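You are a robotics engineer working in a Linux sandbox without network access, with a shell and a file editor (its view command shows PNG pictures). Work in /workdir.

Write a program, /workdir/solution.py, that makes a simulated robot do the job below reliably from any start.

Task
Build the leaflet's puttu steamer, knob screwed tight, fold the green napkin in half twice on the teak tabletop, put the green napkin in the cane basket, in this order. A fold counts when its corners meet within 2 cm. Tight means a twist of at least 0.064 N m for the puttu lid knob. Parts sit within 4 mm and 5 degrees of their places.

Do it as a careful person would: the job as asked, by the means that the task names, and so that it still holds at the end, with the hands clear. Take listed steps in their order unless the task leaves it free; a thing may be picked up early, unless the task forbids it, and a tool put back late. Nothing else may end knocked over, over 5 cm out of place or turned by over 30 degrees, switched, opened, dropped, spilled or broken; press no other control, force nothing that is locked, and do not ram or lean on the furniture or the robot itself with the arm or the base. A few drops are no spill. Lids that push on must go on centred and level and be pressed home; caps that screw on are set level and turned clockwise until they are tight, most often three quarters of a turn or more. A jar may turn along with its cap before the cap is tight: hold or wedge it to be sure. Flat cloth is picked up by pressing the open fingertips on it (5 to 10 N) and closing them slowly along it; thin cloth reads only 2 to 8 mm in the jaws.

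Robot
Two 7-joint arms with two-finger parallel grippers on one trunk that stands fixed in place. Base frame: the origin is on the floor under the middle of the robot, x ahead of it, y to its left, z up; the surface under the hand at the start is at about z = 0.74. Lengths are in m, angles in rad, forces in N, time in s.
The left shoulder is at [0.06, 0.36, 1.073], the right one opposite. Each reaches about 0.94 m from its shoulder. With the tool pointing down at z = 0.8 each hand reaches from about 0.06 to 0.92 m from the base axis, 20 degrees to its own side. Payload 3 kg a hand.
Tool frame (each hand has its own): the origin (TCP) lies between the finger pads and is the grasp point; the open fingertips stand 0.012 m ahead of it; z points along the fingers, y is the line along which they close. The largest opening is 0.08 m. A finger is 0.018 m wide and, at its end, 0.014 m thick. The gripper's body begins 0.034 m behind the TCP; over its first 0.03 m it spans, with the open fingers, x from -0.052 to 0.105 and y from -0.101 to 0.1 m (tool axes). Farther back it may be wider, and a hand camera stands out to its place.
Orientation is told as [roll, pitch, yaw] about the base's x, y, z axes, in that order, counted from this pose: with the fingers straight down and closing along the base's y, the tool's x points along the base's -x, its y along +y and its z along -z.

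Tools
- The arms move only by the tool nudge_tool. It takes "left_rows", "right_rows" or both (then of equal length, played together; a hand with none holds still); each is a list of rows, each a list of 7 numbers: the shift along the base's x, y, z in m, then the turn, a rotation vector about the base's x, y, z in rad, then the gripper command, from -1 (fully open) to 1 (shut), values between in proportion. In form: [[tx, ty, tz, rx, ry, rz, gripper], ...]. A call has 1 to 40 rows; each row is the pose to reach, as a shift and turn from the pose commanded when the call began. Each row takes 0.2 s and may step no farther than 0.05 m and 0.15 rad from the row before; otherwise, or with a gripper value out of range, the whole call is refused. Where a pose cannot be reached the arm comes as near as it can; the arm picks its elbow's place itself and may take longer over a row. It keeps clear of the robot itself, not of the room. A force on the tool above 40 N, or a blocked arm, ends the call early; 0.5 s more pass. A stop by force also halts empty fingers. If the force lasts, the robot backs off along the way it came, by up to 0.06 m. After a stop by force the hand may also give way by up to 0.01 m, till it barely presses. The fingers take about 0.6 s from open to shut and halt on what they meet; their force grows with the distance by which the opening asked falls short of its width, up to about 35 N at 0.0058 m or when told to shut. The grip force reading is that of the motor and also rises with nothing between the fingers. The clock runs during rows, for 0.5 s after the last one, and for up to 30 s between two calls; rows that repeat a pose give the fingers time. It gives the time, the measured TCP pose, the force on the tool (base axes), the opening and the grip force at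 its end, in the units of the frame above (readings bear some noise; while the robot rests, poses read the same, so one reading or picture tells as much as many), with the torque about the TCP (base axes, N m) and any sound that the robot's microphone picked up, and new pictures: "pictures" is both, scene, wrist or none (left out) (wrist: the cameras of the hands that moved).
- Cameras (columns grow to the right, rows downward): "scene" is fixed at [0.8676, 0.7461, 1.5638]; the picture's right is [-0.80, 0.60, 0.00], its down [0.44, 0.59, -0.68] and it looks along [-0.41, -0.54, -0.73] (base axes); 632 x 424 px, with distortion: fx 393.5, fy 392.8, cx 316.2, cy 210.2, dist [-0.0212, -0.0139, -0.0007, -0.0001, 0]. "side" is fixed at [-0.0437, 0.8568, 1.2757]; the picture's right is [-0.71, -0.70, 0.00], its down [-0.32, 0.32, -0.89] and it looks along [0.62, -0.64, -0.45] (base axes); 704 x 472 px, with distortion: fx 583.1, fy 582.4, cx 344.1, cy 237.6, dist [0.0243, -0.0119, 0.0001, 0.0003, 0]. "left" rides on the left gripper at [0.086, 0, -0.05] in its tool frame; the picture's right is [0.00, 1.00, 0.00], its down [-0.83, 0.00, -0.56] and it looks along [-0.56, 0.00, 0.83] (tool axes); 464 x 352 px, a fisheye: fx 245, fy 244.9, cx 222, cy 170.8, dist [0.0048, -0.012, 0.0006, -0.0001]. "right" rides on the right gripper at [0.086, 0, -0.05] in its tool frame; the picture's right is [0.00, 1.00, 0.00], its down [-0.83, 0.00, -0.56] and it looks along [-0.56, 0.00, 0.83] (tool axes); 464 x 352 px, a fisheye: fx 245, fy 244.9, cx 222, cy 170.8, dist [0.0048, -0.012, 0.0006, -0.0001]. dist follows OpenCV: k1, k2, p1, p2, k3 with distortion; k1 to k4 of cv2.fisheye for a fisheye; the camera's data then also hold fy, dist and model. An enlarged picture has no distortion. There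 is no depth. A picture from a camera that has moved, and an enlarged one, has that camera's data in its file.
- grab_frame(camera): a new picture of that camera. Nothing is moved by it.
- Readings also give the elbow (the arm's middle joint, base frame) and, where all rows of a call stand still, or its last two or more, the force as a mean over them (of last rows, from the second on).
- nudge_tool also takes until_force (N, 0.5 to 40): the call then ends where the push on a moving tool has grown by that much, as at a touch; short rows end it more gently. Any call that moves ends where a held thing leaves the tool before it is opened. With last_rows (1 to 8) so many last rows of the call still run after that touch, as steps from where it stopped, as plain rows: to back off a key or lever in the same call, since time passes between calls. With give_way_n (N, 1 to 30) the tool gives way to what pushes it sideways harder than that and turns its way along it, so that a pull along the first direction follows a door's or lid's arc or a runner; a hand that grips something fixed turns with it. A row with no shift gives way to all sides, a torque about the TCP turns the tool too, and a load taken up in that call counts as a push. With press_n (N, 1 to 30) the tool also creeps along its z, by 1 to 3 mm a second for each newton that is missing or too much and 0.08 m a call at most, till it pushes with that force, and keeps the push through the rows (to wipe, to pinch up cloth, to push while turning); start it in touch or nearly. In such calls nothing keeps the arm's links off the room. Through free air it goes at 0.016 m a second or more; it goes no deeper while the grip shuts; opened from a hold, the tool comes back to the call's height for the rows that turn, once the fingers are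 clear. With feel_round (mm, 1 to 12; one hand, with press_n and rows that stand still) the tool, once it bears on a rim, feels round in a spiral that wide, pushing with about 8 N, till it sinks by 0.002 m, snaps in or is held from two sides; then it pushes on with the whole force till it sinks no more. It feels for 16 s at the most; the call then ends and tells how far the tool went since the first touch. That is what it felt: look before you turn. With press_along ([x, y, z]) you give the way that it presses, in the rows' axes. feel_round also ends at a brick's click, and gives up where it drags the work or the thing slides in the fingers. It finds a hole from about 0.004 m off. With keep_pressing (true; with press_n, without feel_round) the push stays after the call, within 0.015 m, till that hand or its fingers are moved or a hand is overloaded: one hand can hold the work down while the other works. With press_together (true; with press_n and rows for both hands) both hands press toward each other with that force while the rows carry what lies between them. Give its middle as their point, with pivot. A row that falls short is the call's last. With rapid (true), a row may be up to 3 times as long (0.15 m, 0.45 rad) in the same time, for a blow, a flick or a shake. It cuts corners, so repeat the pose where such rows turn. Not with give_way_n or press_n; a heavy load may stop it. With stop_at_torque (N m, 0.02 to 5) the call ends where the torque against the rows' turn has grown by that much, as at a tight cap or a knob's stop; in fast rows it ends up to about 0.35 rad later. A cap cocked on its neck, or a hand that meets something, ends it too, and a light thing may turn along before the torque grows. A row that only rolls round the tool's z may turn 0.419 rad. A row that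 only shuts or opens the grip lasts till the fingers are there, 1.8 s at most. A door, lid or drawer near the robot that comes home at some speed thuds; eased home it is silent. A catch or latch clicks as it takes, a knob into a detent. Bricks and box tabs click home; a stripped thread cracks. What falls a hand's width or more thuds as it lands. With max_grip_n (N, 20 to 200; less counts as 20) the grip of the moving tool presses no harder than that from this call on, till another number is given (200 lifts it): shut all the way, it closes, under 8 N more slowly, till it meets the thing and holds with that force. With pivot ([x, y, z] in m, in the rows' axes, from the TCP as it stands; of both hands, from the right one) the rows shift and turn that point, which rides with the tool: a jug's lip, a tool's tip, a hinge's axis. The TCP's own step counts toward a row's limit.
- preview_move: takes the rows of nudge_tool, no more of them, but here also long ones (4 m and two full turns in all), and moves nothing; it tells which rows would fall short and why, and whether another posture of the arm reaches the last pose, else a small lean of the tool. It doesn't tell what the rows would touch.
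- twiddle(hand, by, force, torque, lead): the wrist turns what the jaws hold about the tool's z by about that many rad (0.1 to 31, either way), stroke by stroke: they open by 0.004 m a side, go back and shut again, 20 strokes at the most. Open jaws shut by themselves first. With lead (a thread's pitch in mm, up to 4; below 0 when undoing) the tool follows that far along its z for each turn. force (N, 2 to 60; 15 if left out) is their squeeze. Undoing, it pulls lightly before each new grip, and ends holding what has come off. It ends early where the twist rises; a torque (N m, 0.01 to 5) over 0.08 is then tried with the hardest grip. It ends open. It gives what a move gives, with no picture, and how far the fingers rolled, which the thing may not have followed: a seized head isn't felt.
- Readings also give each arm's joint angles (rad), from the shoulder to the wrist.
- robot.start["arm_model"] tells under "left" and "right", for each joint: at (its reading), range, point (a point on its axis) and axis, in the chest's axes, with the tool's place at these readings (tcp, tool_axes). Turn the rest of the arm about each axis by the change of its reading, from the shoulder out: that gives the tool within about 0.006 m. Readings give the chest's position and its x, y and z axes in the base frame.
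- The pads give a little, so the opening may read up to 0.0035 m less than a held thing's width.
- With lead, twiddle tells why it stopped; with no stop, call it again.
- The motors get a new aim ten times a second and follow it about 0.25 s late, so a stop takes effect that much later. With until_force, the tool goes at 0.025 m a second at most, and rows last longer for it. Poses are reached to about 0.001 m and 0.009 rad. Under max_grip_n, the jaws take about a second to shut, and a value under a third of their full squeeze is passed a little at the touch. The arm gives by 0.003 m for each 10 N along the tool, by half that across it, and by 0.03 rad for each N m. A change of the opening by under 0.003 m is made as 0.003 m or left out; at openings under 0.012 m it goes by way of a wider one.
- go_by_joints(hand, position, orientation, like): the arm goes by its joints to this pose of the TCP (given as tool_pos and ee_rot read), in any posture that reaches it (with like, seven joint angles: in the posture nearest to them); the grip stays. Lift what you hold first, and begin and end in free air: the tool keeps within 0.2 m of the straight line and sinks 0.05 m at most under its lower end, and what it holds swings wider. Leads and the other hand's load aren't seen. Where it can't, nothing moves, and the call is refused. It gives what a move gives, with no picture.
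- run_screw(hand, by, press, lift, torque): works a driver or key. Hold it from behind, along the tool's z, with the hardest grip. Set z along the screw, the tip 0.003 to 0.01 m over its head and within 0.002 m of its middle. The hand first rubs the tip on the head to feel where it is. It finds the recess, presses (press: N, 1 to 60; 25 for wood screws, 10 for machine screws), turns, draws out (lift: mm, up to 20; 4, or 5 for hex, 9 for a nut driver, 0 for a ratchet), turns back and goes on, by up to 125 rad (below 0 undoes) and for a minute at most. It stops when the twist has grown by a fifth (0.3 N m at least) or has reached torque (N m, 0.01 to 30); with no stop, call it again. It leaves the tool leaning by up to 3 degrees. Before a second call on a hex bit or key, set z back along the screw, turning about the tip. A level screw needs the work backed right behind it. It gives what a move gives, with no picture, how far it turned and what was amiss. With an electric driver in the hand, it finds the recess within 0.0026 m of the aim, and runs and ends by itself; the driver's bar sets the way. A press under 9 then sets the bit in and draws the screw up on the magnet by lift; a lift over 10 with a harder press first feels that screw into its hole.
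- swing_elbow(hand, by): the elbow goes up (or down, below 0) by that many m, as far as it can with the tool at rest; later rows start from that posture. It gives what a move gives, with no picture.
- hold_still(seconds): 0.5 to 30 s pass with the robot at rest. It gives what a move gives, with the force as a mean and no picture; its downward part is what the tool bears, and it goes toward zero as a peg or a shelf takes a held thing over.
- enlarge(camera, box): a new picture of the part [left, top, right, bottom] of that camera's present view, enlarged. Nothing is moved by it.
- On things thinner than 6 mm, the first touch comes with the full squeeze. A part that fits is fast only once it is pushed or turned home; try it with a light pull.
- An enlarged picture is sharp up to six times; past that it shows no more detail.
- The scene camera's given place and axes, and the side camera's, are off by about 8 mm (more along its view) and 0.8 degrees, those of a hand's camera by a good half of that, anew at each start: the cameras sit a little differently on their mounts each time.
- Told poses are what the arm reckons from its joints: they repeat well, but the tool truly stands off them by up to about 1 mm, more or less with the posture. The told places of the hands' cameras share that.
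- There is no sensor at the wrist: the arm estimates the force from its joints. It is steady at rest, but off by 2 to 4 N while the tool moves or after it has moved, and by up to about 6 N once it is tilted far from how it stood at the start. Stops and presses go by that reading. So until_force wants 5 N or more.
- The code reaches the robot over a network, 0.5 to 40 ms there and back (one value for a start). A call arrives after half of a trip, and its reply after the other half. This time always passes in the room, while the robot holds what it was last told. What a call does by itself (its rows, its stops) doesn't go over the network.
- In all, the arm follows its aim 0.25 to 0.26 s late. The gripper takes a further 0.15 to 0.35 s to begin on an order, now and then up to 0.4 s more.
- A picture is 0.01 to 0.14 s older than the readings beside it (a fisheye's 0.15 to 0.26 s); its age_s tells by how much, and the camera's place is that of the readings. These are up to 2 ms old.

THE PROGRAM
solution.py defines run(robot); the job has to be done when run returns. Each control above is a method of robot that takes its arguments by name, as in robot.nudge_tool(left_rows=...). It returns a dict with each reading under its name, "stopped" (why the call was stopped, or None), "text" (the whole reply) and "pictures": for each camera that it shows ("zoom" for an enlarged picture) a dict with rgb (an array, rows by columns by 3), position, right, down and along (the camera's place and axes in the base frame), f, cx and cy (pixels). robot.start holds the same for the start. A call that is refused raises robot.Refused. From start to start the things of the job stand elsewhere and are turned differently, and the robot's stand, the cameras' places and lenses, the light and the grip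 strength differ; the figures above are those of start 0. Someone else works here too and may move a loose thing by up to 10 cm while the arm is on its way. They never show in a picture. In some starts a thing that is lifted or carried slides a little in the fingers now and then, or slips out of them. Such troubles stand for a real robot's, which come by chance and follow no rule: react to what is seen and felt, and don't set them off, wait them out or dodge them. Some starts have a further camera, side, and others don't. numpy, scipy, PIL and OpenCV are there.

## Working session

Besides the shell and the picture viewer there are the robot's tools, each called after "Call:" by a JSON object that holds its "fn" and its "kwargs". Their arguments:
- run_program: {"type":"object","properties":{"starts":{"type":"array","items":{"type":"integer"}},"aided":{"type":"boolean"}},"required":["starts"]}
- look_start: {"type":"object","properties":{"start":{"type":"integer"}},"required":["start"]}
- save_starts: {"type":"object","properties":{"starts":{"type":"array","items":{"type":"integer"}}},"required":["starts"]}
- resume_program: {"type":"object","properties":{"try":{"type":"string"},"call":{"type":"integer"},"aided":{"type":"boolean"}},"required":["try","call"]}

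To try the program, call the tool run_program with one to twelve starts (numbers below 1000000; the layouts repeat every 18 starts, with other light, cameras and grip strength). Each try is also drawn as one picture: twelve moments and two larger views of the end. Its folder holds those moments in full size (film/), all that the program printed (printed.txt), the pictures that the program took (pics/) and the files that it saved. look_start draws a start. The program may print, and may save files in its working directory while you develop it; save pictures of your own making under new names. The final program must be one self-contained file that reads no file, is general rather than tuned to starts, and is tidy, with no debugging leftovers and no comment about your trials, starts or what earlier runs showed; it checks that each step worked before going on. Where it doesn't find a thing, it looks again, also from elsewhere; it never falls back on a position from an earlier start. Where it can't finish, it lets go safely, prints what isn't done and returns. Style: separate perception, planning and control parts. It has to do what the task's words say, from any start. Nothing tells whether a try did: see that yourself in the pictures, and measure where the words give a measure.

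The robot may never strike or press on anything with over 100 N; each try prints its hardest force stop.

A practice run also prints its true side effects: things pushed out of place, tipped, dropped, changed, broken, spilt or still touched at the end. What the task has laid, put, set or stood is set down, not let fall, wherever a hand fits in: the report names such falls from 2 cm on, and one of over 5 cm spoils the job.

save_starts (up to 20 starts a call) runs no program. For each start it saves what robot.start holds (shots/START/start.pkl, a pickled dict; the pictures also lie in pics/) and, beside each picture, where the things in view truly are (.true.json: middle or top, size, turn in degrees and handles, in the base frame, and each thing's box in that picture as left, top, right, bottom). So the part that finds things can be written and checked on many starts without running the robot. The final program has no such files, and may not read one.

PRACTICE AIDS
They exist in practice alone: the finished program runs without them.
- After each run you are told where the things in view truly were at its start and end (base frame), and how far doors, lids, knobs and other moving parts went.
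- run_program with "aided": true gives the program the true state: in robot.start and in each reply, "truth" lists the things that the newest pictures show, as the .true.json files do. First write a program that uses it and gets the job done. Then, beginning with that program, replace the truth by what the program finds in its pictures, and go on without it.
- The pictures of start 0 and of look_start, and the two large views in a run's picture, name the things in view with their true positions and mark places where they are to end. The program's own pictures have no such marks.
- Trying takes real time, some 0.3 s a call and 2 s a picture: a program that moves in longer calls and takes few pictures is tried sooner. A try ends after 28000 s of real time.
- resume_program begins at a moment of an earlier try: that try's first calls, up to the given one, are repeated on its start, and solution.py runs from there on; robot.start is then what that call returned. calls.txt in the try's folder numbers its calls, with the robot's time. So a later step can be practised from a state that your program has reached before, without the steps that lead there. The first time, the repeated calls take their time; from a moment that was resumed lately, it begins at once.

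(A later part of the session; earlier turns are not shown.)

```bash
cd /workdir; cat src/66_cloth.py src/90_main.py
```

```text
# ---------------------------------------------------------------------------
# Control: the napkin
# ---------------------------------------------------------------------------

PINCH_FORCE, PINNING_FORCE, STROKING_FORCE, HOLDING_FORCE, TAUT_FORCE = 8, 12, 4, 5, 5
LEAST_CLOTH, MOST_CLOTH = 0.0008, 0.006
CLOSING_DIP = 0.015
MOST_SKEW, LEAST_GAIN = 0.009, 0.003
MOST_MOVES, MOST_PULLS, FUSSY_LAYS, FUSSY_FOLDS = 30, 3, 5, 2


class Folder:
    """Spreads the napkin, folds it and puts it in the basket.

    It is spread by hanging it from pinches and laying it down again. The first fold is made by hanging it from
    the ends of a midline, the second by carrying one end over onto the other. `folds` holds a frame for each
    fold made, whose x the fold faces.
    """

    def __init__(self, pilot):
        self.pilot, self.rig, self.room = pilot, pilot.rig, pilot.room
        self.folds, self.shunned, self.lips, self.margins = [], [], [], []
        self.lay_count, self.fold_count, self.stroked_faults, self.last_share = 0, 0, np.inf, 0.0

    def see(self, points):
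        self.view = self.pilot.look(points, 0.07, (0.52, 0.46, 0.58), (1.5, 1.35, 1.2))
        napkin = Napkin(Plan(self.view, points.min(axis=0) - 0.09, points.max(axis=0) + 0.09, TABLE + 0.002), self.room.front)
        self.room.napkin = napkin.outline[::10]
        return napkin

    def look(self):
        """The napkin as it lies now, sought where it was last known to be and then over the whole table."""
        sightings = itertools.chain([self.room.napkin], map(rough_napkin, self.pilot.overviews()))
        for points in filter(len, sightings):
            with contextlib.suppress(StepFailed):
                for _ in range(2):
                    napkin = self.see(points)
                    if napkin.whole:
                        return napkin
                    points = self.room.napkin
        raise StepFailed("the napkin cannot be seen whole")

    def find_basket(self):
        room = self.room
        room.basket = find_basket(self.pilot.look(room.basket @ (BASKET.corners * (1.3, 1.3, 1)), 0.08, (0.52, 0.46, 0.58), (1.5, 1.35, 1.2, 1.05)))

    def approach(self, picks, opening):
        """Bring the open hands just over their pinches; two hands come in from their own sides."""
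        rig, space = self.rig, self.pilot.space()
        if len(picks) == 1:
            self.pilot.park(other(*picks))
        for hand, pick in picks.items():
            aside = (vec(0, 0.06 if hand == "left" else -0.06, 0) + 0.05 * level(pick.R[:, 0])) * (len(picks) - 1)
            options = [space.lifted(hand, pick.shifted(aside * share), height) for share in (1, 0.5, 0) for height in (0.9, 0.98, 0.85)]
            self.pilot.travel(hand, options[np.argmax(space.ease(hand, options, FULL_OPENING)[0].clip(None, 0.5))])
        rig.opening.update({hand: opening for hand in picks})
        rig.glide({hand: [pick.raised(0.06)] for hand, pick in picks.items()})

    def work_jaws(self, hands, openings, ahead, dip=0.0):
        """Take the fingers through the openings.

        The hands follow along ahead, so that the trailing fingers stay in place, and tip so as to dip the leading ones.
        """
        rig, steps = self.rig, {}
        for hand in hands:
            shares = (np.array(openings) - rig.opening[hand]) / (openings[-1] - rig.opening[hand])
            change = np.r_[ahead * (openings[-1] - rig.opening[hand]) / 2, dip * np.cross(UP, ahead)]
            steps[hand] = [(rig.pose(hand).nudged(share * change), opening) for share, opening in zip(shares, openings)]
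        return rig.play(steps, go_on=True)

    def pinch(self, carry):
        """Press the fingertips on the cloth and close them."""
        rig, hang, picks = self.rig, carry.hang, carry.picks
        rig.glide({hand: [pick.raised(0.003)] for hand, pick in picks.items()}, within=0.0014, lever=0.16, speed=0.12)
        unloaded, opening = rig.loads(picks), hang.opening
        for attempt in range(5):
            rig.bear_down(unloaded, PINNING_FORCE if hang.pinned else PINCH_FORCE, 0.003 * (attempt == 0), evenly=hang.pinned)
            openings = np.linspace(opening, 0.014, int(max(opening - 0.014, 0) / (0.005 if hang.pinned else 0.009)) + 1)[1:]
            jammed = self.work_jaws(picks, [*openings, 0.0, 0.0], hang.edge.R[:, 0] * hang.pinned, CLOSING_DIP * (attempt == 0))["stopped"]
            opening = min(map(rig.width, picks))
            if not jammed or opening < 0.012:
                break
            rig.opening.update({hand: rig.width(hand) for hand in picks})
        for _ in range(3):
            if max(map(rig.width, picks)) > MOST_CLOTH:
                rig.jaws(picks, 0.0, 0.0)
        if not self.holding(picks):
            raise StepFailed("a pinch came up empty")

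    def holding(self, hands):
        return all(self.rig.width(hand) > LEAST_CLOTH for hand in hands)

    def draw_taut(self, carry):
        """Part the hands till the held edge pulls; gives the span at which it is straight but not strained."""
        rig = self.rig
        tops = {hand: path[:1] for hand, path in carry.descent(carry.widest_span()).items()}
        pulled = rig.follow(tops, speed=0.02, until_force=TAUT_FORCE)["stopped"]
        return max(carry.hang.span, norm(rig.pose("left").p - rig.pose("right").p) - 0.015 * bool(pulled))

    def smooth_out(self, carry, ahead):
        """Open the fingers on the cloth: the trailing ones stay in place while the leading ones stroke it out ahead."""
        rig, space, hands = self.rig, self.pilot.space(), list(carry.sides)
        openings = (carry.hang.opening - 0.008,) * carry.hang.pinned + (0.044, 0.034)
        widest = next((opening for opening in openings if has_way_ahead(space, list(map(rig.pose, hands)), ahead, opening)), PARTING)
        if not carry.hang.pinned:
            rig.bear_down(rig.loads(hands), STROKING_FORCE, 0.003)
        self.work_jaws(hands, [*np.arange(0.012, widest - 0.003, 0.008), widest, widest], ahead)

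    def brush_out(self, hands, ahead):
        """Let go of an edge that is curled back over the cloth, and brush it out flat as far as there is room."""
        rig, space = self.rig, self.pilot.space()
        poses = [rig.pose(hand) for hand in hands]
        opening, way = next((choice for choice in ((BRUSH_OPENING, BRUSH), (PARTING, BRUSH), (PARTING, BRUSH / 2))
                             if has_way_ahead(space, poses, ahead, *choice)), (PARTING, 0.0))
        slope = poses[0].R[:, 1] * np.sign(poses[0].R[:, 1] @ ahead)
        self.work_jaws(hands, [*np.arange(0.014, opening - 0.003, 0.008), opening, opening], slope)
        rig.follow({hand: [rig.pose(hand).shifted(ahead * way)] for hand in hands}, speed=0.04)

    def hold_down(self, hang, sides):
        """Set the fingertips lightly on the cloth."""
        rig, poses = self.rig, {hand: pinching(self.room, hang, side) for hand, side in sides.items()}
        rig.opening.update({hand: hang.opening for hand in sides})
        rig.follow({hand: [pose.raised(0.035)] for hand, pose in poses.items()}, rest=2)
        rig.glide({hand: [pose.raised(0.006)] for hand, pose in poses.items()}, within=0.002, lever=0.16, speed=0.06)
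        rig.bear_down(rig.loads(sides), HOLDING_FORCE, 0.002)

    def pull_out(self, hang, sides, length):
        """Hold the lower layers down with the leading finger, which stays in place, and draw the top one toward it with the other."""
        self.approach({hand: pinching(self.room, hang, side) for hand, side in sides.items()}, hang.opening)
        try:
            self.hold_down(hang, sides)
            openings = np.linspace(hang.opening, hang.opening - length, int(length / 0.004) + 1)[1:]
            self.work_jaws(sides, [*openings, openings[-1], openings[-1]], -hang.edge.R[:, 0])
        finally:
            self.withdraw(sides)

    def press_out(self, hang, sides):
        """Hold the cloth down with one finger of each hand, which stays in place, and stroke it out backward with the other."""
        rig = self.rig
        self.hold_down(hang, sides)
        openings, steps = np.r_[np.linspace(PRESS_OPENING, FULL_OPENING, 10), FULL_OPENING, FULL_OPENING], {}
        for hand in sides:
            start = rig.pose(hand)
            way = -start.R[:, 1] * np.sign(start.R[:, 1] @ hang.edge.R[:, 0])
            steps[hand] = [(start.shifted(way * (reached - PRESS_OPENING) / 2), asked) for reached, asked in itertools.pairwise(openings)]
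        rig.play(steps, go_on=True)
        self.let_go(sides)

    def let_go(self, hands):
        """Part the fingers, if they are still shut, and raise them off the cloth."""
        rig = self.rig
        if min(rig.opening[hand] for hand in hands) < PARTING:
            rig.jaws(hands, 0.014, PARTING, PARTING)
        rig.follow({hand: [rig.pose(hand).raised(0.045)] for hand in hands}, speed=0.1)

    def withdraw(self, hands):
        rig = self.rig
        if min(rig.pose(hand).p[2] for hand in hands) < TABLE + 0.05 or min(rig.opening[hand] for hand in hands) < PARTING:
            self.let_go(hands)
        rig.opening.update({hand: FULL_OPENING for hand in hands})
        rig.follow({hand: [rig.pose(hand).shifted(0.04 * level(rig.pose(hand).R[:, 0]) + UP * 0.08)] for hand in hands})

    def miss(self, paths, stop):
        return max(norm(path[stop].p - self.rig.pose(hand).p) for hand, path in paths.items())

    def lower(self, carry, descent):
        """Follow the descent; where the hands cannot, they go back down the way that they came."""
        self.rig.follow(descent, speed=0.12, rest=1, go_on=True)
        if self.miss(descent, -1) > 0.02:
            trail = {hand: [carry.picks[hand].raised(0.015), *hoist, *descent[hand]] for hand, hoist in carry.hoist.items()}
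            nearest = min(range(len(next(iter(trail.values())))), key=lambda stop: self.miss(trail, stop))
            self.rig.follow({hand: path[max(0, nearest - 1)::-1] for hand, path in trail.items()}, speed=0.12, go_on=True)
            raise StepFailed("the hands could not follow their way")
        if not self.holding(descent):
            raise StepFailed("the napkin slipped out of the fingers")

    def peel(self, carry):
        """Raise a pinned edge a little; it is put down again unless the table is bare where it lay."""
        rig, hands = self.rig, list(carry.sides)
        rig.follow(carry.peel, speed=0.08, rest=1, go_on=True)
        covered = [green_share(self.pilot.glance(hand), spots) for hand, spots in carry.vacated.items() if len(spots) > 50]
        if not self.holding(hands) or max(covered, default=0) > 0.1:
            rig.follow(carry.hands([carry.held.raised(0.02), carry.held.raised(0.004)], carry.hang.span), speed=0.08, go_on=True)
            self.smooth_out(carry, carry.held.R[:, 0])
            raise StepFailed("a layer stayed on the table")

    def carry_out(self, carry):
        """Take the napkin up and lay it down as planned; if that fails, it is set down and let go."""
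        hang, hands, hoist = carry.hang, list(carry.sides), carry.hoist
        turning_over, ahead = isinstance(carry, Turnover), carry.lay.end.R[:, 0]
        self.approach(carry.picks, hang.opening)
        try:
            self.pinch(carry)
            if turning_over:
                self.peel(carry)
            self.rig.follow(hoist, speed=0.1 if hang.pinned else 0.16, rest=0 if turning_over else 4, go_on=True)
            if not turning_over:
                self.room.napkin = carry.lay.end @ hang.footprint
            is_up = self.holding(hands) and self.miss(hoist, -1) < 0.01
            self.lower(carry, carry.descent(self.draw_taut(carry) if hang.slack and is_up else hang.span))
            if turning_over:
                self.let_go(hands)
                for start, _ in carry.pressings:
                    self.press_out(start, carry.sides)
            elif hang.flipped:
                self.brush_out(hands, ahead)
            else:
                self.smooth_out(carry, ahead)
        finally:
            self.withdraw(hands)

    def stroke(self, hand, path):
        """Pass the shut fingers just over the cloth."""
        rig, (first, last) = self.rig, path
        self.approach({hand: first}, 0.0)
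        rig.glide({hand: [first.raised(0.02)]}, within=0.001)
        rig.follow({hand: [first, last, last.raised(0.03)]}, speed=0.06)
        rig.opening[hand] = FULL_OPENING
        rig.follow({hand: [last.raised(0.1)]})

    def open_flaps(self, lines):
        hand = LOOKER
        for line in lines:
            if stroke := plan_stroke(self.pilot.space(), line, hand):
                hand = stroke[0]
                self.lips.append(line[1])
                self.stroke(*stroke)

    def iron(self, napkin):
        for hang, sides in plan_ironing(self.pilot.space(), napkin, self.folds):
            self.approach({hand: pinching(self.room, hang, side) for hand, side in sides.items()}, PRESS_OPENING)
            try:
                self.press_out(hang, sides)
            finally:
                self.withdraw(sides)

    def relay(self, carry):
        """Lay the napkin out anew; the next hang has to be another one than this."""
        if carry is None:
            self.shunned = []
            raise StepFailed("the hands have no room to take the napkin")
        hang, end = carry.hang, carry.lay.end
        self.shunned.append(hang)
        self.lay_count, self.stroked_faults = self.lay_count + 1, np.inf
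        self.carry_out(carry)
        self.shunned, self.lips = [replace(hang, edge=end)], [end @ vec(0.03, hang.offset + way * hang.width / 2, 0) for way in (1, -1)]

    def improve(self, napkin):
        """One move on a napkin that is not folded: spread it, open its corners or, once it is flat, fold it."""
        space, carry = self.pilot.space(), None
        skimming = napkin.share < min(0.7, self.last_share + 0.03)
        self.last_share = 0.0 if skimming else napkin.share
        if napkin.is_folded(0):
            sheet = Sheet(napkin)
            lines, faults = stroke_lines(sheet), (sheet.gaps[:, 1:] - 0.008).clip(0).sum()
            if lines and faults < 0.6 * self.stroked_faults and sheet.gaps.max() > FLAT_ENOUGH:
                self.stroked_faults = faults
                self.open_flaps(lines)
                return
            carry = plan_first_fold(space, sheet, FLAT_ENOUGH + 0.001 * np.clip(self.lay_count - 3, 0, 2), self.lips, self.lay_count < FUSSY_LAYS)
            if carry:
                self.margins = [sheet.margin(carry.hang.edge.R @ way) for way in ((1, 0, 0), (0, 1, 0), (0, -1, 0))]
                self.fold_once(carry)
                return
            carry = plan_smoothing(space, sheet, self.shunned)
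        self.relay(carry or plan_spreading(space, napkin, self.shunned, skimming))

    def fold_once(self, carry):
        self.carry_out(carry)
        napkin, self.shunned, self.fold_count = self.look(), [], self.fold_count + 1
        if not napkin.is_folded(1) or (self.fold_count <= FUSSY_FOLDS and skew(napkin, carry.lay.end) > MOST_SKEW):
            raise StepFailed("the corners of the first fold do not meet")
        self.folds = [carry.lay.end]
        self.iron(napkin)

    def fold_again(self, napkin):
        carry = plan_second_fold(self.pilot.space(), napkin, self.folds[0], self.shunned)
        if carry is None:
            self.folds = []
            raise StepFailed("the hands have no room for the second fold")
        self.shunned.append(carry.hang)
        self.carry_out(carry)
        self.folds, self.shunned = [*self.folds, carry.fold], []
        self.even_out()

    def even_out(self):
        """Flatten the loose corner of the twice-folded napkin, then draw the top layer out for as long as that brings it nearer to the others."""
        napkin, last_length = self.look(), np.inf
        if napkin.is_folded(2):
            self.iron(napkin)
        for _ in range(MOST_PULLS):
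            napkin = self.look()
            pull = napkin.is_folded(2) and plan_evening(self.pilot.space(), LooseCorner.of(napkin, self.folds, self.margins))
            if not pull or pull[-1] > last_length - LEAST_GAIN:
                return
            self.pull_out(*pull)
            last_length = pull[-1]

    def stow(self, napkin):
        carry = plan_stowing(self.pilot.space(), napkin, self.folds)
        if carry is None:
            self.folds = []
            raise StepFailed("the hands have no room to put the napkin in the basket")
        self.carry_out(carry)
        self.folds = [carry.lay.end @ carry.hang.edge.inverse() @ fold for fold in self.folds]
        self.even_out()

    def advance(self):
        """Look at the napkin and make the next move; tells whether it lies folded in the basket."""
        napkin = self.look()
        while self.folds and not napkin.is_folded(len(self.folds)):
            print(f"Fold {len(self.folds)} is not neat and has to be made again.")
            self.folds.pop()
        if len(self.folds) == 2:
            self.find_basket()
            if self.room.in_basket(napkin.outline).all():
                return True
        (self.improve, self.fold_again, self.stow)[len(self.folds)](napkin)
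        return False

    def fold_and_stow(self):
        for _ in range(MOST_MOVES):
            try:
                if self.advance():
                    return
            except StepFailed as trouble:
                print(f"Handling the napkin: {trouble}.")
        raise StepFailed("the napkin did not come to lie folded in the basket")


# ---------------------------------------------------------------------------
# The job
# ---------------------------------------------------------------------------

def run(robot):
    pilot = Pilot(robot)
    steps = {"find the things on the table": pilot.survey, "build the steamer": Builder(pilot).build,
             "fold the napkin and put it in the basket": Folder(pilot).fold_and_stow}
    try:
        for name, step in list(steps.items()):
            step()
            del steps[name]
        print("The steamer is built and the napkin lies folded in the basket.")
    except StepFailed as trouble:
        print(f"Giving up: {trouble}. Not done: {'; '.join(steps)}.")
    finally:
        for hand in HANDS:
            with contextlib.suppress(StepFailed):
                pilot.park(hand)
```

```bash
cd /workdir; cat src/46_lays.py; cat tmp/t_tow.py; cat tmp/e_r3.py
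```

```text
# ---------------------------------------------------------------------------
# Planning: hanging the napkin up and laying it down
# ---------------------------------------------------------------------------

PINCH_OPENING, PARTING = 0.05, 0.024
TOUCH_HEIGHT = 0.0135
BRUSH, BRUSH_OPENING, RAKE = 0.04, 0.04, 0.25
NARROWEST_SPAN, WIDEST_SPAN = 0.122, 0.42
JAMMING_REACH = 0.45
PRESS_OPENING, PRESS_DIP, PULL_DIP = 0.012, 0.035, 0.022


@dataclass(frozen=True, eq=False)
class Hang:
    """A way to hang the napkin from both ends of a line, or from one point where the span is 0.

    The edge is the level pose of the line's middle, with x toward the side that is to lead when the cloth is laid.
    Length, width and offset (along y) are those of the hanging cloth, which is taut somewhere between the span and
    the span plus the slack. The tools tip by the dip, so that a finger on the bare table bears as well as one on
    the cloth, tip further by the rake as they come down, and lean apart by their splays. Pinned, the trailing finger holds the layers in place while the
    leading one closes. Flipped, the cloth comes down on its other face.
    """
    edge: Pose
    span: float
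    length: float
    width: float
    slack: float = 0.0
    offset: float = 0.0
    opening: float = PINCH_OPENING
    dip: float = 0.015
    rake: float = 0.0
    splays: tuple = None
    pinned: bool = False
    flipped: bool = False

    def reversed(self):
        """The same hang with the other face leading."""
        return replace(self, edge=self.edge @ frame(np.zeros(3), np.pi), offset=-self.offset, dip=-self.dip, rake=-RAKE, flipped=True)

    @property
    def points(self):
        return self.edge @ np.outer((0.5, -0.5), (0, self.span, 0))

    @property
    def is_hem(self):
        return self.span > 0.2 and self.slack < 0.05

    def apart(self, other):
        return min(norm(self.points - other.points[::way]).max() for way in (1, -1))

    @property
    def footprint(self):
        x, y = np.meshgrid(np.linspace(-self.length, 0.02, 9), np.linspace(-0.5, 0.5, 9))
        return np.c_[x.ravel(), y.ravel() * self.width + self.offset, np.zeros(x.size)]


def along(edge, ahead, height=0.0):
    return edge @ frame(vec(ahead, 0, height), 0)


def hang_between(first, second, length, width, **details):
    """The hang whose leading side lies to the right of the way from the second point to the first."""
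    edge = frame(at_height((first + second) / 2, TABLE), heading(first - second) - np.pi / 2)
    return Hang(edge, norm(level(first - second)), length, width, **details)


def fingertips(tool, opening):
    return tool @ np.array(list(itertools.product((-0.009, 0.012), (-opening / 2 - 0.016, opening / 2 + 0.016), (FINGERTIP,))))


def pinching(room, hang, side):
    """The tool pose, camera outward, at one end (side 1 or -1) of the hang's line."""
    splay = hang.splays[side < 0] if hang.splays else np.interp(hang.span, (0.0, NARROWEST_SPAN, 0.15, 0.21), (0.0, 0.2, 0.2, 0.0))
    axes = turn(vec(0, hang.dip, 0)) @ pointing_down(-side * np.pi / 2, (0, -side * splay))
    tool = hang.edge @ Pose(vec(FINGERTIP * hang.dip, side * hang.span / 2, TOUCH_HEIGHT + 0.0075 * abs(splay) + 0.011 * abs(hang.dip)), axes)
    return tool.raised(room.floor(fingertips(tool, hang.opening)).max() - TABLE)


def pressing(hang, beyond):
    """The hangs of the hands before and after they open: one finger holds the cloth down, the other strokes it out backward, so far beyond the line."""
    sweep = FULL_OPENING - PRESS_OPENING
    start = replace(hang, edge=along(hang.edge, sweep + 0.02 - beyond), opening=PRESS_OPENING, dip=PRESS_DIP)
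    return start, replace(start, edge=along(start.edge, -sweep / 2), opening=FULL_OPENING)


@dataclass(frozen=True, eq=False)
class Lay:
    """The frame where the held edge ends, and how far behind it the cloth hangs at first.

    A ploughing lay lets the lower hem hang down beyond the table's front edge and draws it over that edge,
    which opens corners that are turned under.
    """
    end: Pose
    run: float
    merit: float = 0.0
    plough: bool = False

    def stops(self, length):
        """How far ahead of its end, and how high, the held edge is on its way."""
        if self.plough:
            return [(-self.run, length + 0.04), (-self.run, length - 0.05), (0.15 - self.run, length - 0.08), (-0.13, 0.14)]
        return [(0.035 - self.run, length + 0.03), (0.14 - self.run, length - 0.04)]

    def edges(self, length):
        """The frames that the held edge passes as the cloth is drawn out and down."""
        return [along(self.end, x, z - TOUCH_HEIGHT) for x, z in [*self.stops(length), (0, 0.035), (0, TOUCH_HEIGHT + 0.004)]]


@dataclass(frozen=True, eq=False)
class Carry:
    """A hang with its hands {hand: side}, its lay, and the turn from the one to the other."""
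    space: Space
    hang: Hang
    sides: dict
    lay: Lay = None
    sweep: float = 0.0

    def hands(self, edges, span, rake=0.0):
        """The paths of the hands that hold the edge in these frames."""
        hangs = [replace(self.hang, edge=edge, span=span, dip=self.hang.dip + np.interp(edge.p[2] - TABLE, (0.03, 0.13), (rake, 0))) for edge in edges]
        return {hand: [self.space.relaxed(hand, pinching(self.space.room, hang, side)) for hang in hangs] for hand, side in self.sides.items()}

    @property
    def picks(self):
        return {hand: pinching(self.space.room, self.hang, side) for hand, side in self.sides.items()}

    @property
    def held(self):
        """The frame of the edge once the fingers have closed."""
        return along(self.hang.edge, -self.hang.pinned * self.hang.opening / 2)

    @property
    def hoist(self):
        """The paths from the pinches to where the cloth hangs ready to be laid."""
        hang, top = self.hang, self.lay.edges(self.hang.length)[0].p
        edge = along(self.held, -0.02 * hang.pinned)
        clear = at_height(edge.p, top[2] - 0.02)
        count = int(max(abs(self.sweep) / 0.3, norm(top - clear) / 0.15)) + 1
        edges = [edge.raised(0.03 + 0.015 * hang.pinned), Pose((edge.p + 2 * clear) / 3, edge.R)]
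        edges += [frame(clear + share * (top - clear), heading(edge.R[:, 0]) + share * self.sweep) for share in np.linspace(0, 1, count + 1)]
        return self.hands(edges, hang.span)

    def descent(self, span):
        return self.hands(self.lay.edges(self.hang.length), span, self.hang.rake)

    def is_free(self):
        """Whether the hands can go the whole way."""
        hoist, descent = self.hoist, self.descent(self.hang.span)
        return self.space.path_ease({hand: hoist[hand] + descent[hand] for hand in self.sides}, 0.0) > 0

    def widest_span(self):
        """The span up to which the hands can be parted and still lay the cloth."""
        spans = self.hang.span + self.hang.slack * np.linspace(1, 0, 5)
        return next((span for span in spans if self.space.path_ease(self.descent(span), 0.03) > 0), self.hang.span)


def has_way_ahead(space, poses, ahead, opening, beyond=0.0):
    """Whether the hands can open ahead, the trailing fingers staying in place, and go on beyond that without meeting anything."""
    ends = [pose.shifted(ahead * (opening / 2 + beyond)) for pose in poses]
    floors = [space.room.floor(fingertips(end, opening + 0.008)).max() - space.room.floor(fingertips(pose, 0.0)).max() for pose, end in zip(poses, ends)]
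    return max(floors) <= 0 and space.hand_room(ends, opening).min() > 0.005


def table_lays(room, hang, drag, on_teak):
    """The lays after which the cloth lies free on the table."""
    lane = (room.basket.p[1] + room.board.p[1]) / 2
    x, y, angles = (grid.ravel() for grid in np.meshgrid(room.front + np.arange(0.1, 0.36, 0.015), lane + np.arange(-0.15, 0.35, 0.02),
                                                         np.arange(48) * np.pi / 24))
    turns = turn(np.outer(angles, UP))
    ends = np.c_[x, y, np.full(len(x), TABLE)] + turns[:, :, 0] * hang.length / 2
    rim = hang.footprint[np.pad(np.zeros((7, 7), bool), 1, constant_values=True).ravel()]
    covered = ends[:, None] + rim @ turns.transpose(0, 2, 1)
    free = room.is_open_table(covered, 0.008).all(axis=1) & ~room.in_basket(covered, 0.008).any(axis=1)
    for pose in room.parts.values():
        free &= norm((covered - pose.p)[..., :2]).min(axis=1) > 0.09
    if on_teak:
        free &= ~room.on_board(covered, 0.012).any(axis=1)
    ends, turns, covered = ends[free], turns[free], covered[free]
    swept = covered - turns[:, None, :, 0] * (drag + 0.03)
    merits = -3 * room.on_board(covered, 0.02).mean(axis=1) - 3 * room.in_basket(swept, 0.01).mean(axis=1)
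    merits -= 0.3 * room.in_basket(covered, 0.03).any(axis=1) + 0.3 * ~room.is_open_table(covered, 0.025).all(axis=1)
    merits -= 3 * (~room.is_open_table(swept) & (swept[..., 0] > room.front)).mean(axis=1)
    return [Lay(Pose(end, R), hang.length + drag + 0.07, merit) for end, R, merit in zip(ends, turns, merits)]


def ploughing(room, hang, lays, gain):
    """Those of the lays that lead away from the table's front edge, begun beyond that edge."""
    ploughs = []
    for lay in lays:
        ahead = lay.end.R[0, 0]
        run = ((lay.end @ hang.footprint[8::9])[:, 0].max() - 0.02 * ahead - room.front + 0.025) / max(ahead, 0.01)
        if ahead > 0.95 and run < hang.length + 0.16:
            ploughs.append(replace(lay, run=run, merit=lay.merit + gain, plough=True))
    return ploughs


def thinned(lays, count):
    """So many of the lays, spread over all headings, the better ones first."""
    groups = {}
    for lay in sorted(lays, key=lambda lay: -lay.merit - 0.3 * np.sin(9973 * lay.end.p.sum())):
        groups.setdefault((round(heading(lay.end.R[:, 0]), 2), lay.plough), []).append(lay)
    return [lay for row in itertools.zip_longest(*groups.values()) for lay in row if lay][:count]


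def hold_eases(space, hangs, sides):
    """For each hang, how easily the hands {hand: side} can be at the ends of its line."""
    eases, joints = [], {}
    for hand, side in sides.items():
        poses = [pinching(space.room, hang, side) for hang in hangs]
        ease, joints[hand] = (space.ease if len(sides) == 2 else space.lone_ease)(hand, poses, hangs[0].opening)
        eases.append(ease)
    if len(sides) == 2:
        eases += [space.mutual_ease(joints), np.array([10 * (sides["left"] * hang.edge.R[1, 1] + 0.3) for hang in hangs])]
    return np.min(eases, axis=0)


def pick_eases(space, hangs, sides):
    """As hold_eases, but the fingertips of each hand have to bear on one surface.

    Close to its shoulder, a finger that slides under pressure tends to jam, above all if it slides outward.
    """
    tips = np.array([[fingertips(pinching(space.room, hang, side), hang.opening) for side in sides.values()] for hang in hangs])
    even = (np.ptp(space.room.floor(tips), axis=2) == 0) & space.room.is_open_table(tips.mean(axis=2), 0.012)
    outward = (tips.mean(axis=2) - [space.arms[hand].shoulder for hand in sides]) * (1, 1, 0)
    slides = np.array([-hang.edge.R[:, 0] * hang.pinned for hang in hangs])
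    jams = (norm(outward) < JAMMING_REACH) & ((unit(outward) * slides[:, None]).sum(axis=2) > 0.2)
    sliding = np.where(jams, 0.02, np.interp(norm(outward), (0.4, 0.48), (0.16, 1))).min(axis=1)
    return np.where(even.all(axis=1), np.minimum(hold_eases(space, hangs, sides), sliding), -1)


def stroke_eases(space, hangs, sides):
    """As hold_eases, but the fingertips have to be clear of the board and of the basket's rim."""
    tips = np.array([[fingertips(pinching(space.room, hang, side), hang.opening) for side in sides.values()] for hang in hangs])
    return np.where(np.ptp(space.room.floor(tips), axis=(1, 2)) == 0, hold_eases(space, hangs, sides) + 0.1, -1)


def hand_choices(hang):
    if hang.span:
        return [{"left": side, "right": -side} for side in (1, -1)]
    return [{hand: side} for hand in HANDS for side in (1, -1)]


def best_pick_eases(space, hangs):
    return np.max([pick_eases(space, hangs, sides) for sides in hand_choices(hangs[0])], axis=0)


def lay_options(carry, lays):
    """For each of the lays that the hands can make, its number, the ease, and the carry completed with it."""
    space, hang, eases = carry.space, carry.hang, []
    for edges in ([along(lay.end, 0.015, 0.004) for lay in lays], [lay.edges(hang.length)[0] for lay in lays]):
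        rated = {hand: space.ease(hand, path, 0.03) for hand, path in carry.hands(edges, hang.span + hang.slack / 2, hang.rake).items()}
        joints = {hand: rows for hand, (_, rows) in rated.items()}
        eases += [ease for ease, _ in rated.values()] + ([space.mutual_ease(joints)] if hang.span else [])
    ease, (hand, pick) = np.min(eases, axis=0), next(iter(carry.picks.items()))
    arm = space.arms[hand]
    rough = arm.yaw(joints[hand]) - arm.yaw(arm.solve([pick])[0])
    sweeps = rough + wrap(np.array([heading(lay.end.R[:, 0]) for lay in lays]) - heading(hang.edge.R[:, 0]) - rough)
    return [(i, ease[i], replace(carry, lay=lays[i], sweep=sweeps[i])) for i in np.flatnonzero(ease > 0)]


def plan_carry(space, hang, lays, sequel=None):
    """The best way to carry the hang to one of the lays, or None; sequel rates lays by what is to follow them."""
    choices = [(sides, ease) for sides in hand_choices(hang) if (ease := pick_eases(space, [hang], sides)[0]) > 0]
    lays = thinned(lays(), 700 if hang.span else 300) if choices else []
    options = [(i, 0.7 * ease + pick_ease - 0.1 * abs(carry.sweep) + carry.lay.merit, carry)
               for sides, pick_ease in choices if lays for i, ease, carry in lay_options(Carry(space, hang, sides), lays)]
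    if not options:
        return None
    _, merits, carries = zip(*sorted(options, key=lambda option: option[0])[:260])
    merits = np.array(merits) + (sequel([carry.lay for carry in carries]) if sequel else 0)
    for i in np.argsort(-merits)[:min(25, np.isfinite(merits).sum())]:
        if carries[i].is_free():
            return carries[i]
    return None


def first_feasible(space, hangs, lays, sequel=None):
    for hang in hangs:
        carry = plan_carry(space, hang, functools.partial(lays, hang), sequel and functools.partial(sequel, hang))
        if carry:
            return carry
    return None


exec(open('/workdir/dev/t_chain4.py').read().split("def one(k):\n    T=RO")[0])
exec(open('/workdir/tmp/tow.py').read())
F1={0:(-112,.22,-.08,-23),1:(82,.23,.22,-8),2:(90,.22,.2,0),3:(98,.22,.21,8),4:(-112,.23,0,-22),5:(98,.21,.24,-172),6:(-112,.22,-.08,-23),7:(98,.21,.31,-172),8:(82,.22,.23,-8),9:(90,.22,.2,0),10:(82,.23,.31,-8),11:(90,.19,.27,0),12:(-120,.23,0,-30),13:(-98,.21,-.02,-8),14:(90,.22,.27,180),15:(90,.25,.28,0),16:(-105,.23,-.05,-15),17:(-105,.21,.02,-15)}
def one(k):
    T=RO[k]; R=room_of(T); arms=Rig(FakeRobot(0)).arms
    R.parts={POT:Pose(at_height(R.board.p+vec(.0,.25,0),TABLE),np.eye(3))}; S=Space(arms,R)
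    a,x,y,b=F1[k]; f1=frame(vec(R.front+x,y,TABLE),np.radians(a)); f2=frame(f1@vec(.02-HALF/2,0,0),np.radians(b)); folds=[f1,f2]
    N=nap(along(f2,-.02),HALF,HALF-.002); t=time.time(); C=plan_towing(S,tip_hangs_of(N,folds))
    im=np.full((400,400,3),255,np.uint8); I=lambda p:np.round(np.stack([(.55-np.asarray(p)[...,1])*380,(1.1-np.asarray(p)[...,0])*380],-1)).astype(np.int32)
    sq=lambda w,h:np.array([(w,h,0),(w,-h,0),(-w,-h,0),(-w,h,0)])
    cv2.polylines(im,[I(R.basket@sq(.125,.125)),I(R.board@sq(.17,.13)),I([(R.front,1,0),(R.front,-1,0)])],True,(0,100,200)); cv2.polylines(im,[I(N.outline)],True,(0,160,0),2)
    if C:
        for e in C.track[::-3]: cv2.polylines(im,[I(e@np.array([(.05,0,0),(-.077,.127,0),(-.205,0,0),(-.077,-.127,0)]))],True,(180,180,180))
        cv2.polylines(im,[I([e.p for e in C.track])],False,(255,0,0),2)
    cv2.imwrite('/workdir/tmp/tow%02d.png'%k,im)
    return '%d %s %s %.0fs'%(k,C and (C.sides,C.hang.splays,len(C.track)),DBG,time.time()-t)
import multiprocessing as mp
for r in mp.Pool(2).imap(one,[int(a) for a in sys.argv[1:]] or sorted(RO)): print(r,flush=True)
REF={}
def st(F,tag,fr=None):
    c=snap(F.rig); fr=fr or REF['f']; q=fr.inverse()@c
    log(tag,*['(%d,%d,%d)'%tuple(mm(x)) for x in q],'d',spread(c),'#%d'%F.rig.ncall,'real %.0f'%(time.time()-T0))
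_pin2=Folder.pinch
def pin2(F,C):
    REF['f']=along(C.held,-C.hang.length); st(F,'  before'); _pin2(F,C); st(F,'  pinched')
Folder.pinch=pin2
def low2(F,C,D):
    (h,path),=D.items(); n=len(path); cuts=[*range(0,n-16,8),*range(n-16,n,4),n]
    for k,(a,b) in enumerate(itertools.pairwise(cuts)):
        F.rig.follow({h:path[a:b]},speed=.12,go_on=True); e=C.track[min(b-1,len(C.track)-1)]
        st(F,'  at %d'%b,along(e,-C.hang.length)); zoom_at(F.rig,'tow%02d'%b,along(e,-.08).p,.2)
    REF['f']=along(C.lay.end,-C.hang.length)
Folder.lower=low2
@guarded
def run(P):
    restore(P,0); g=P.rig; R=P.room; F=Folder(P); c=snap(g); N=F.look()
    F.folds=[frame(N.middle,np.radians(75)),frame(N.middle,np.radians(-14.5))]; F.margins=[.03]*3
    C=plan_towing(P.space(),tip_hangs_of(N,F.folds)); log(DBG); F.carry_out(C); st(F,'  free')
    F.folds=[C.lay.end@C.hang.edge.inverse()@f for f in F.folds]; N=F.look()
```

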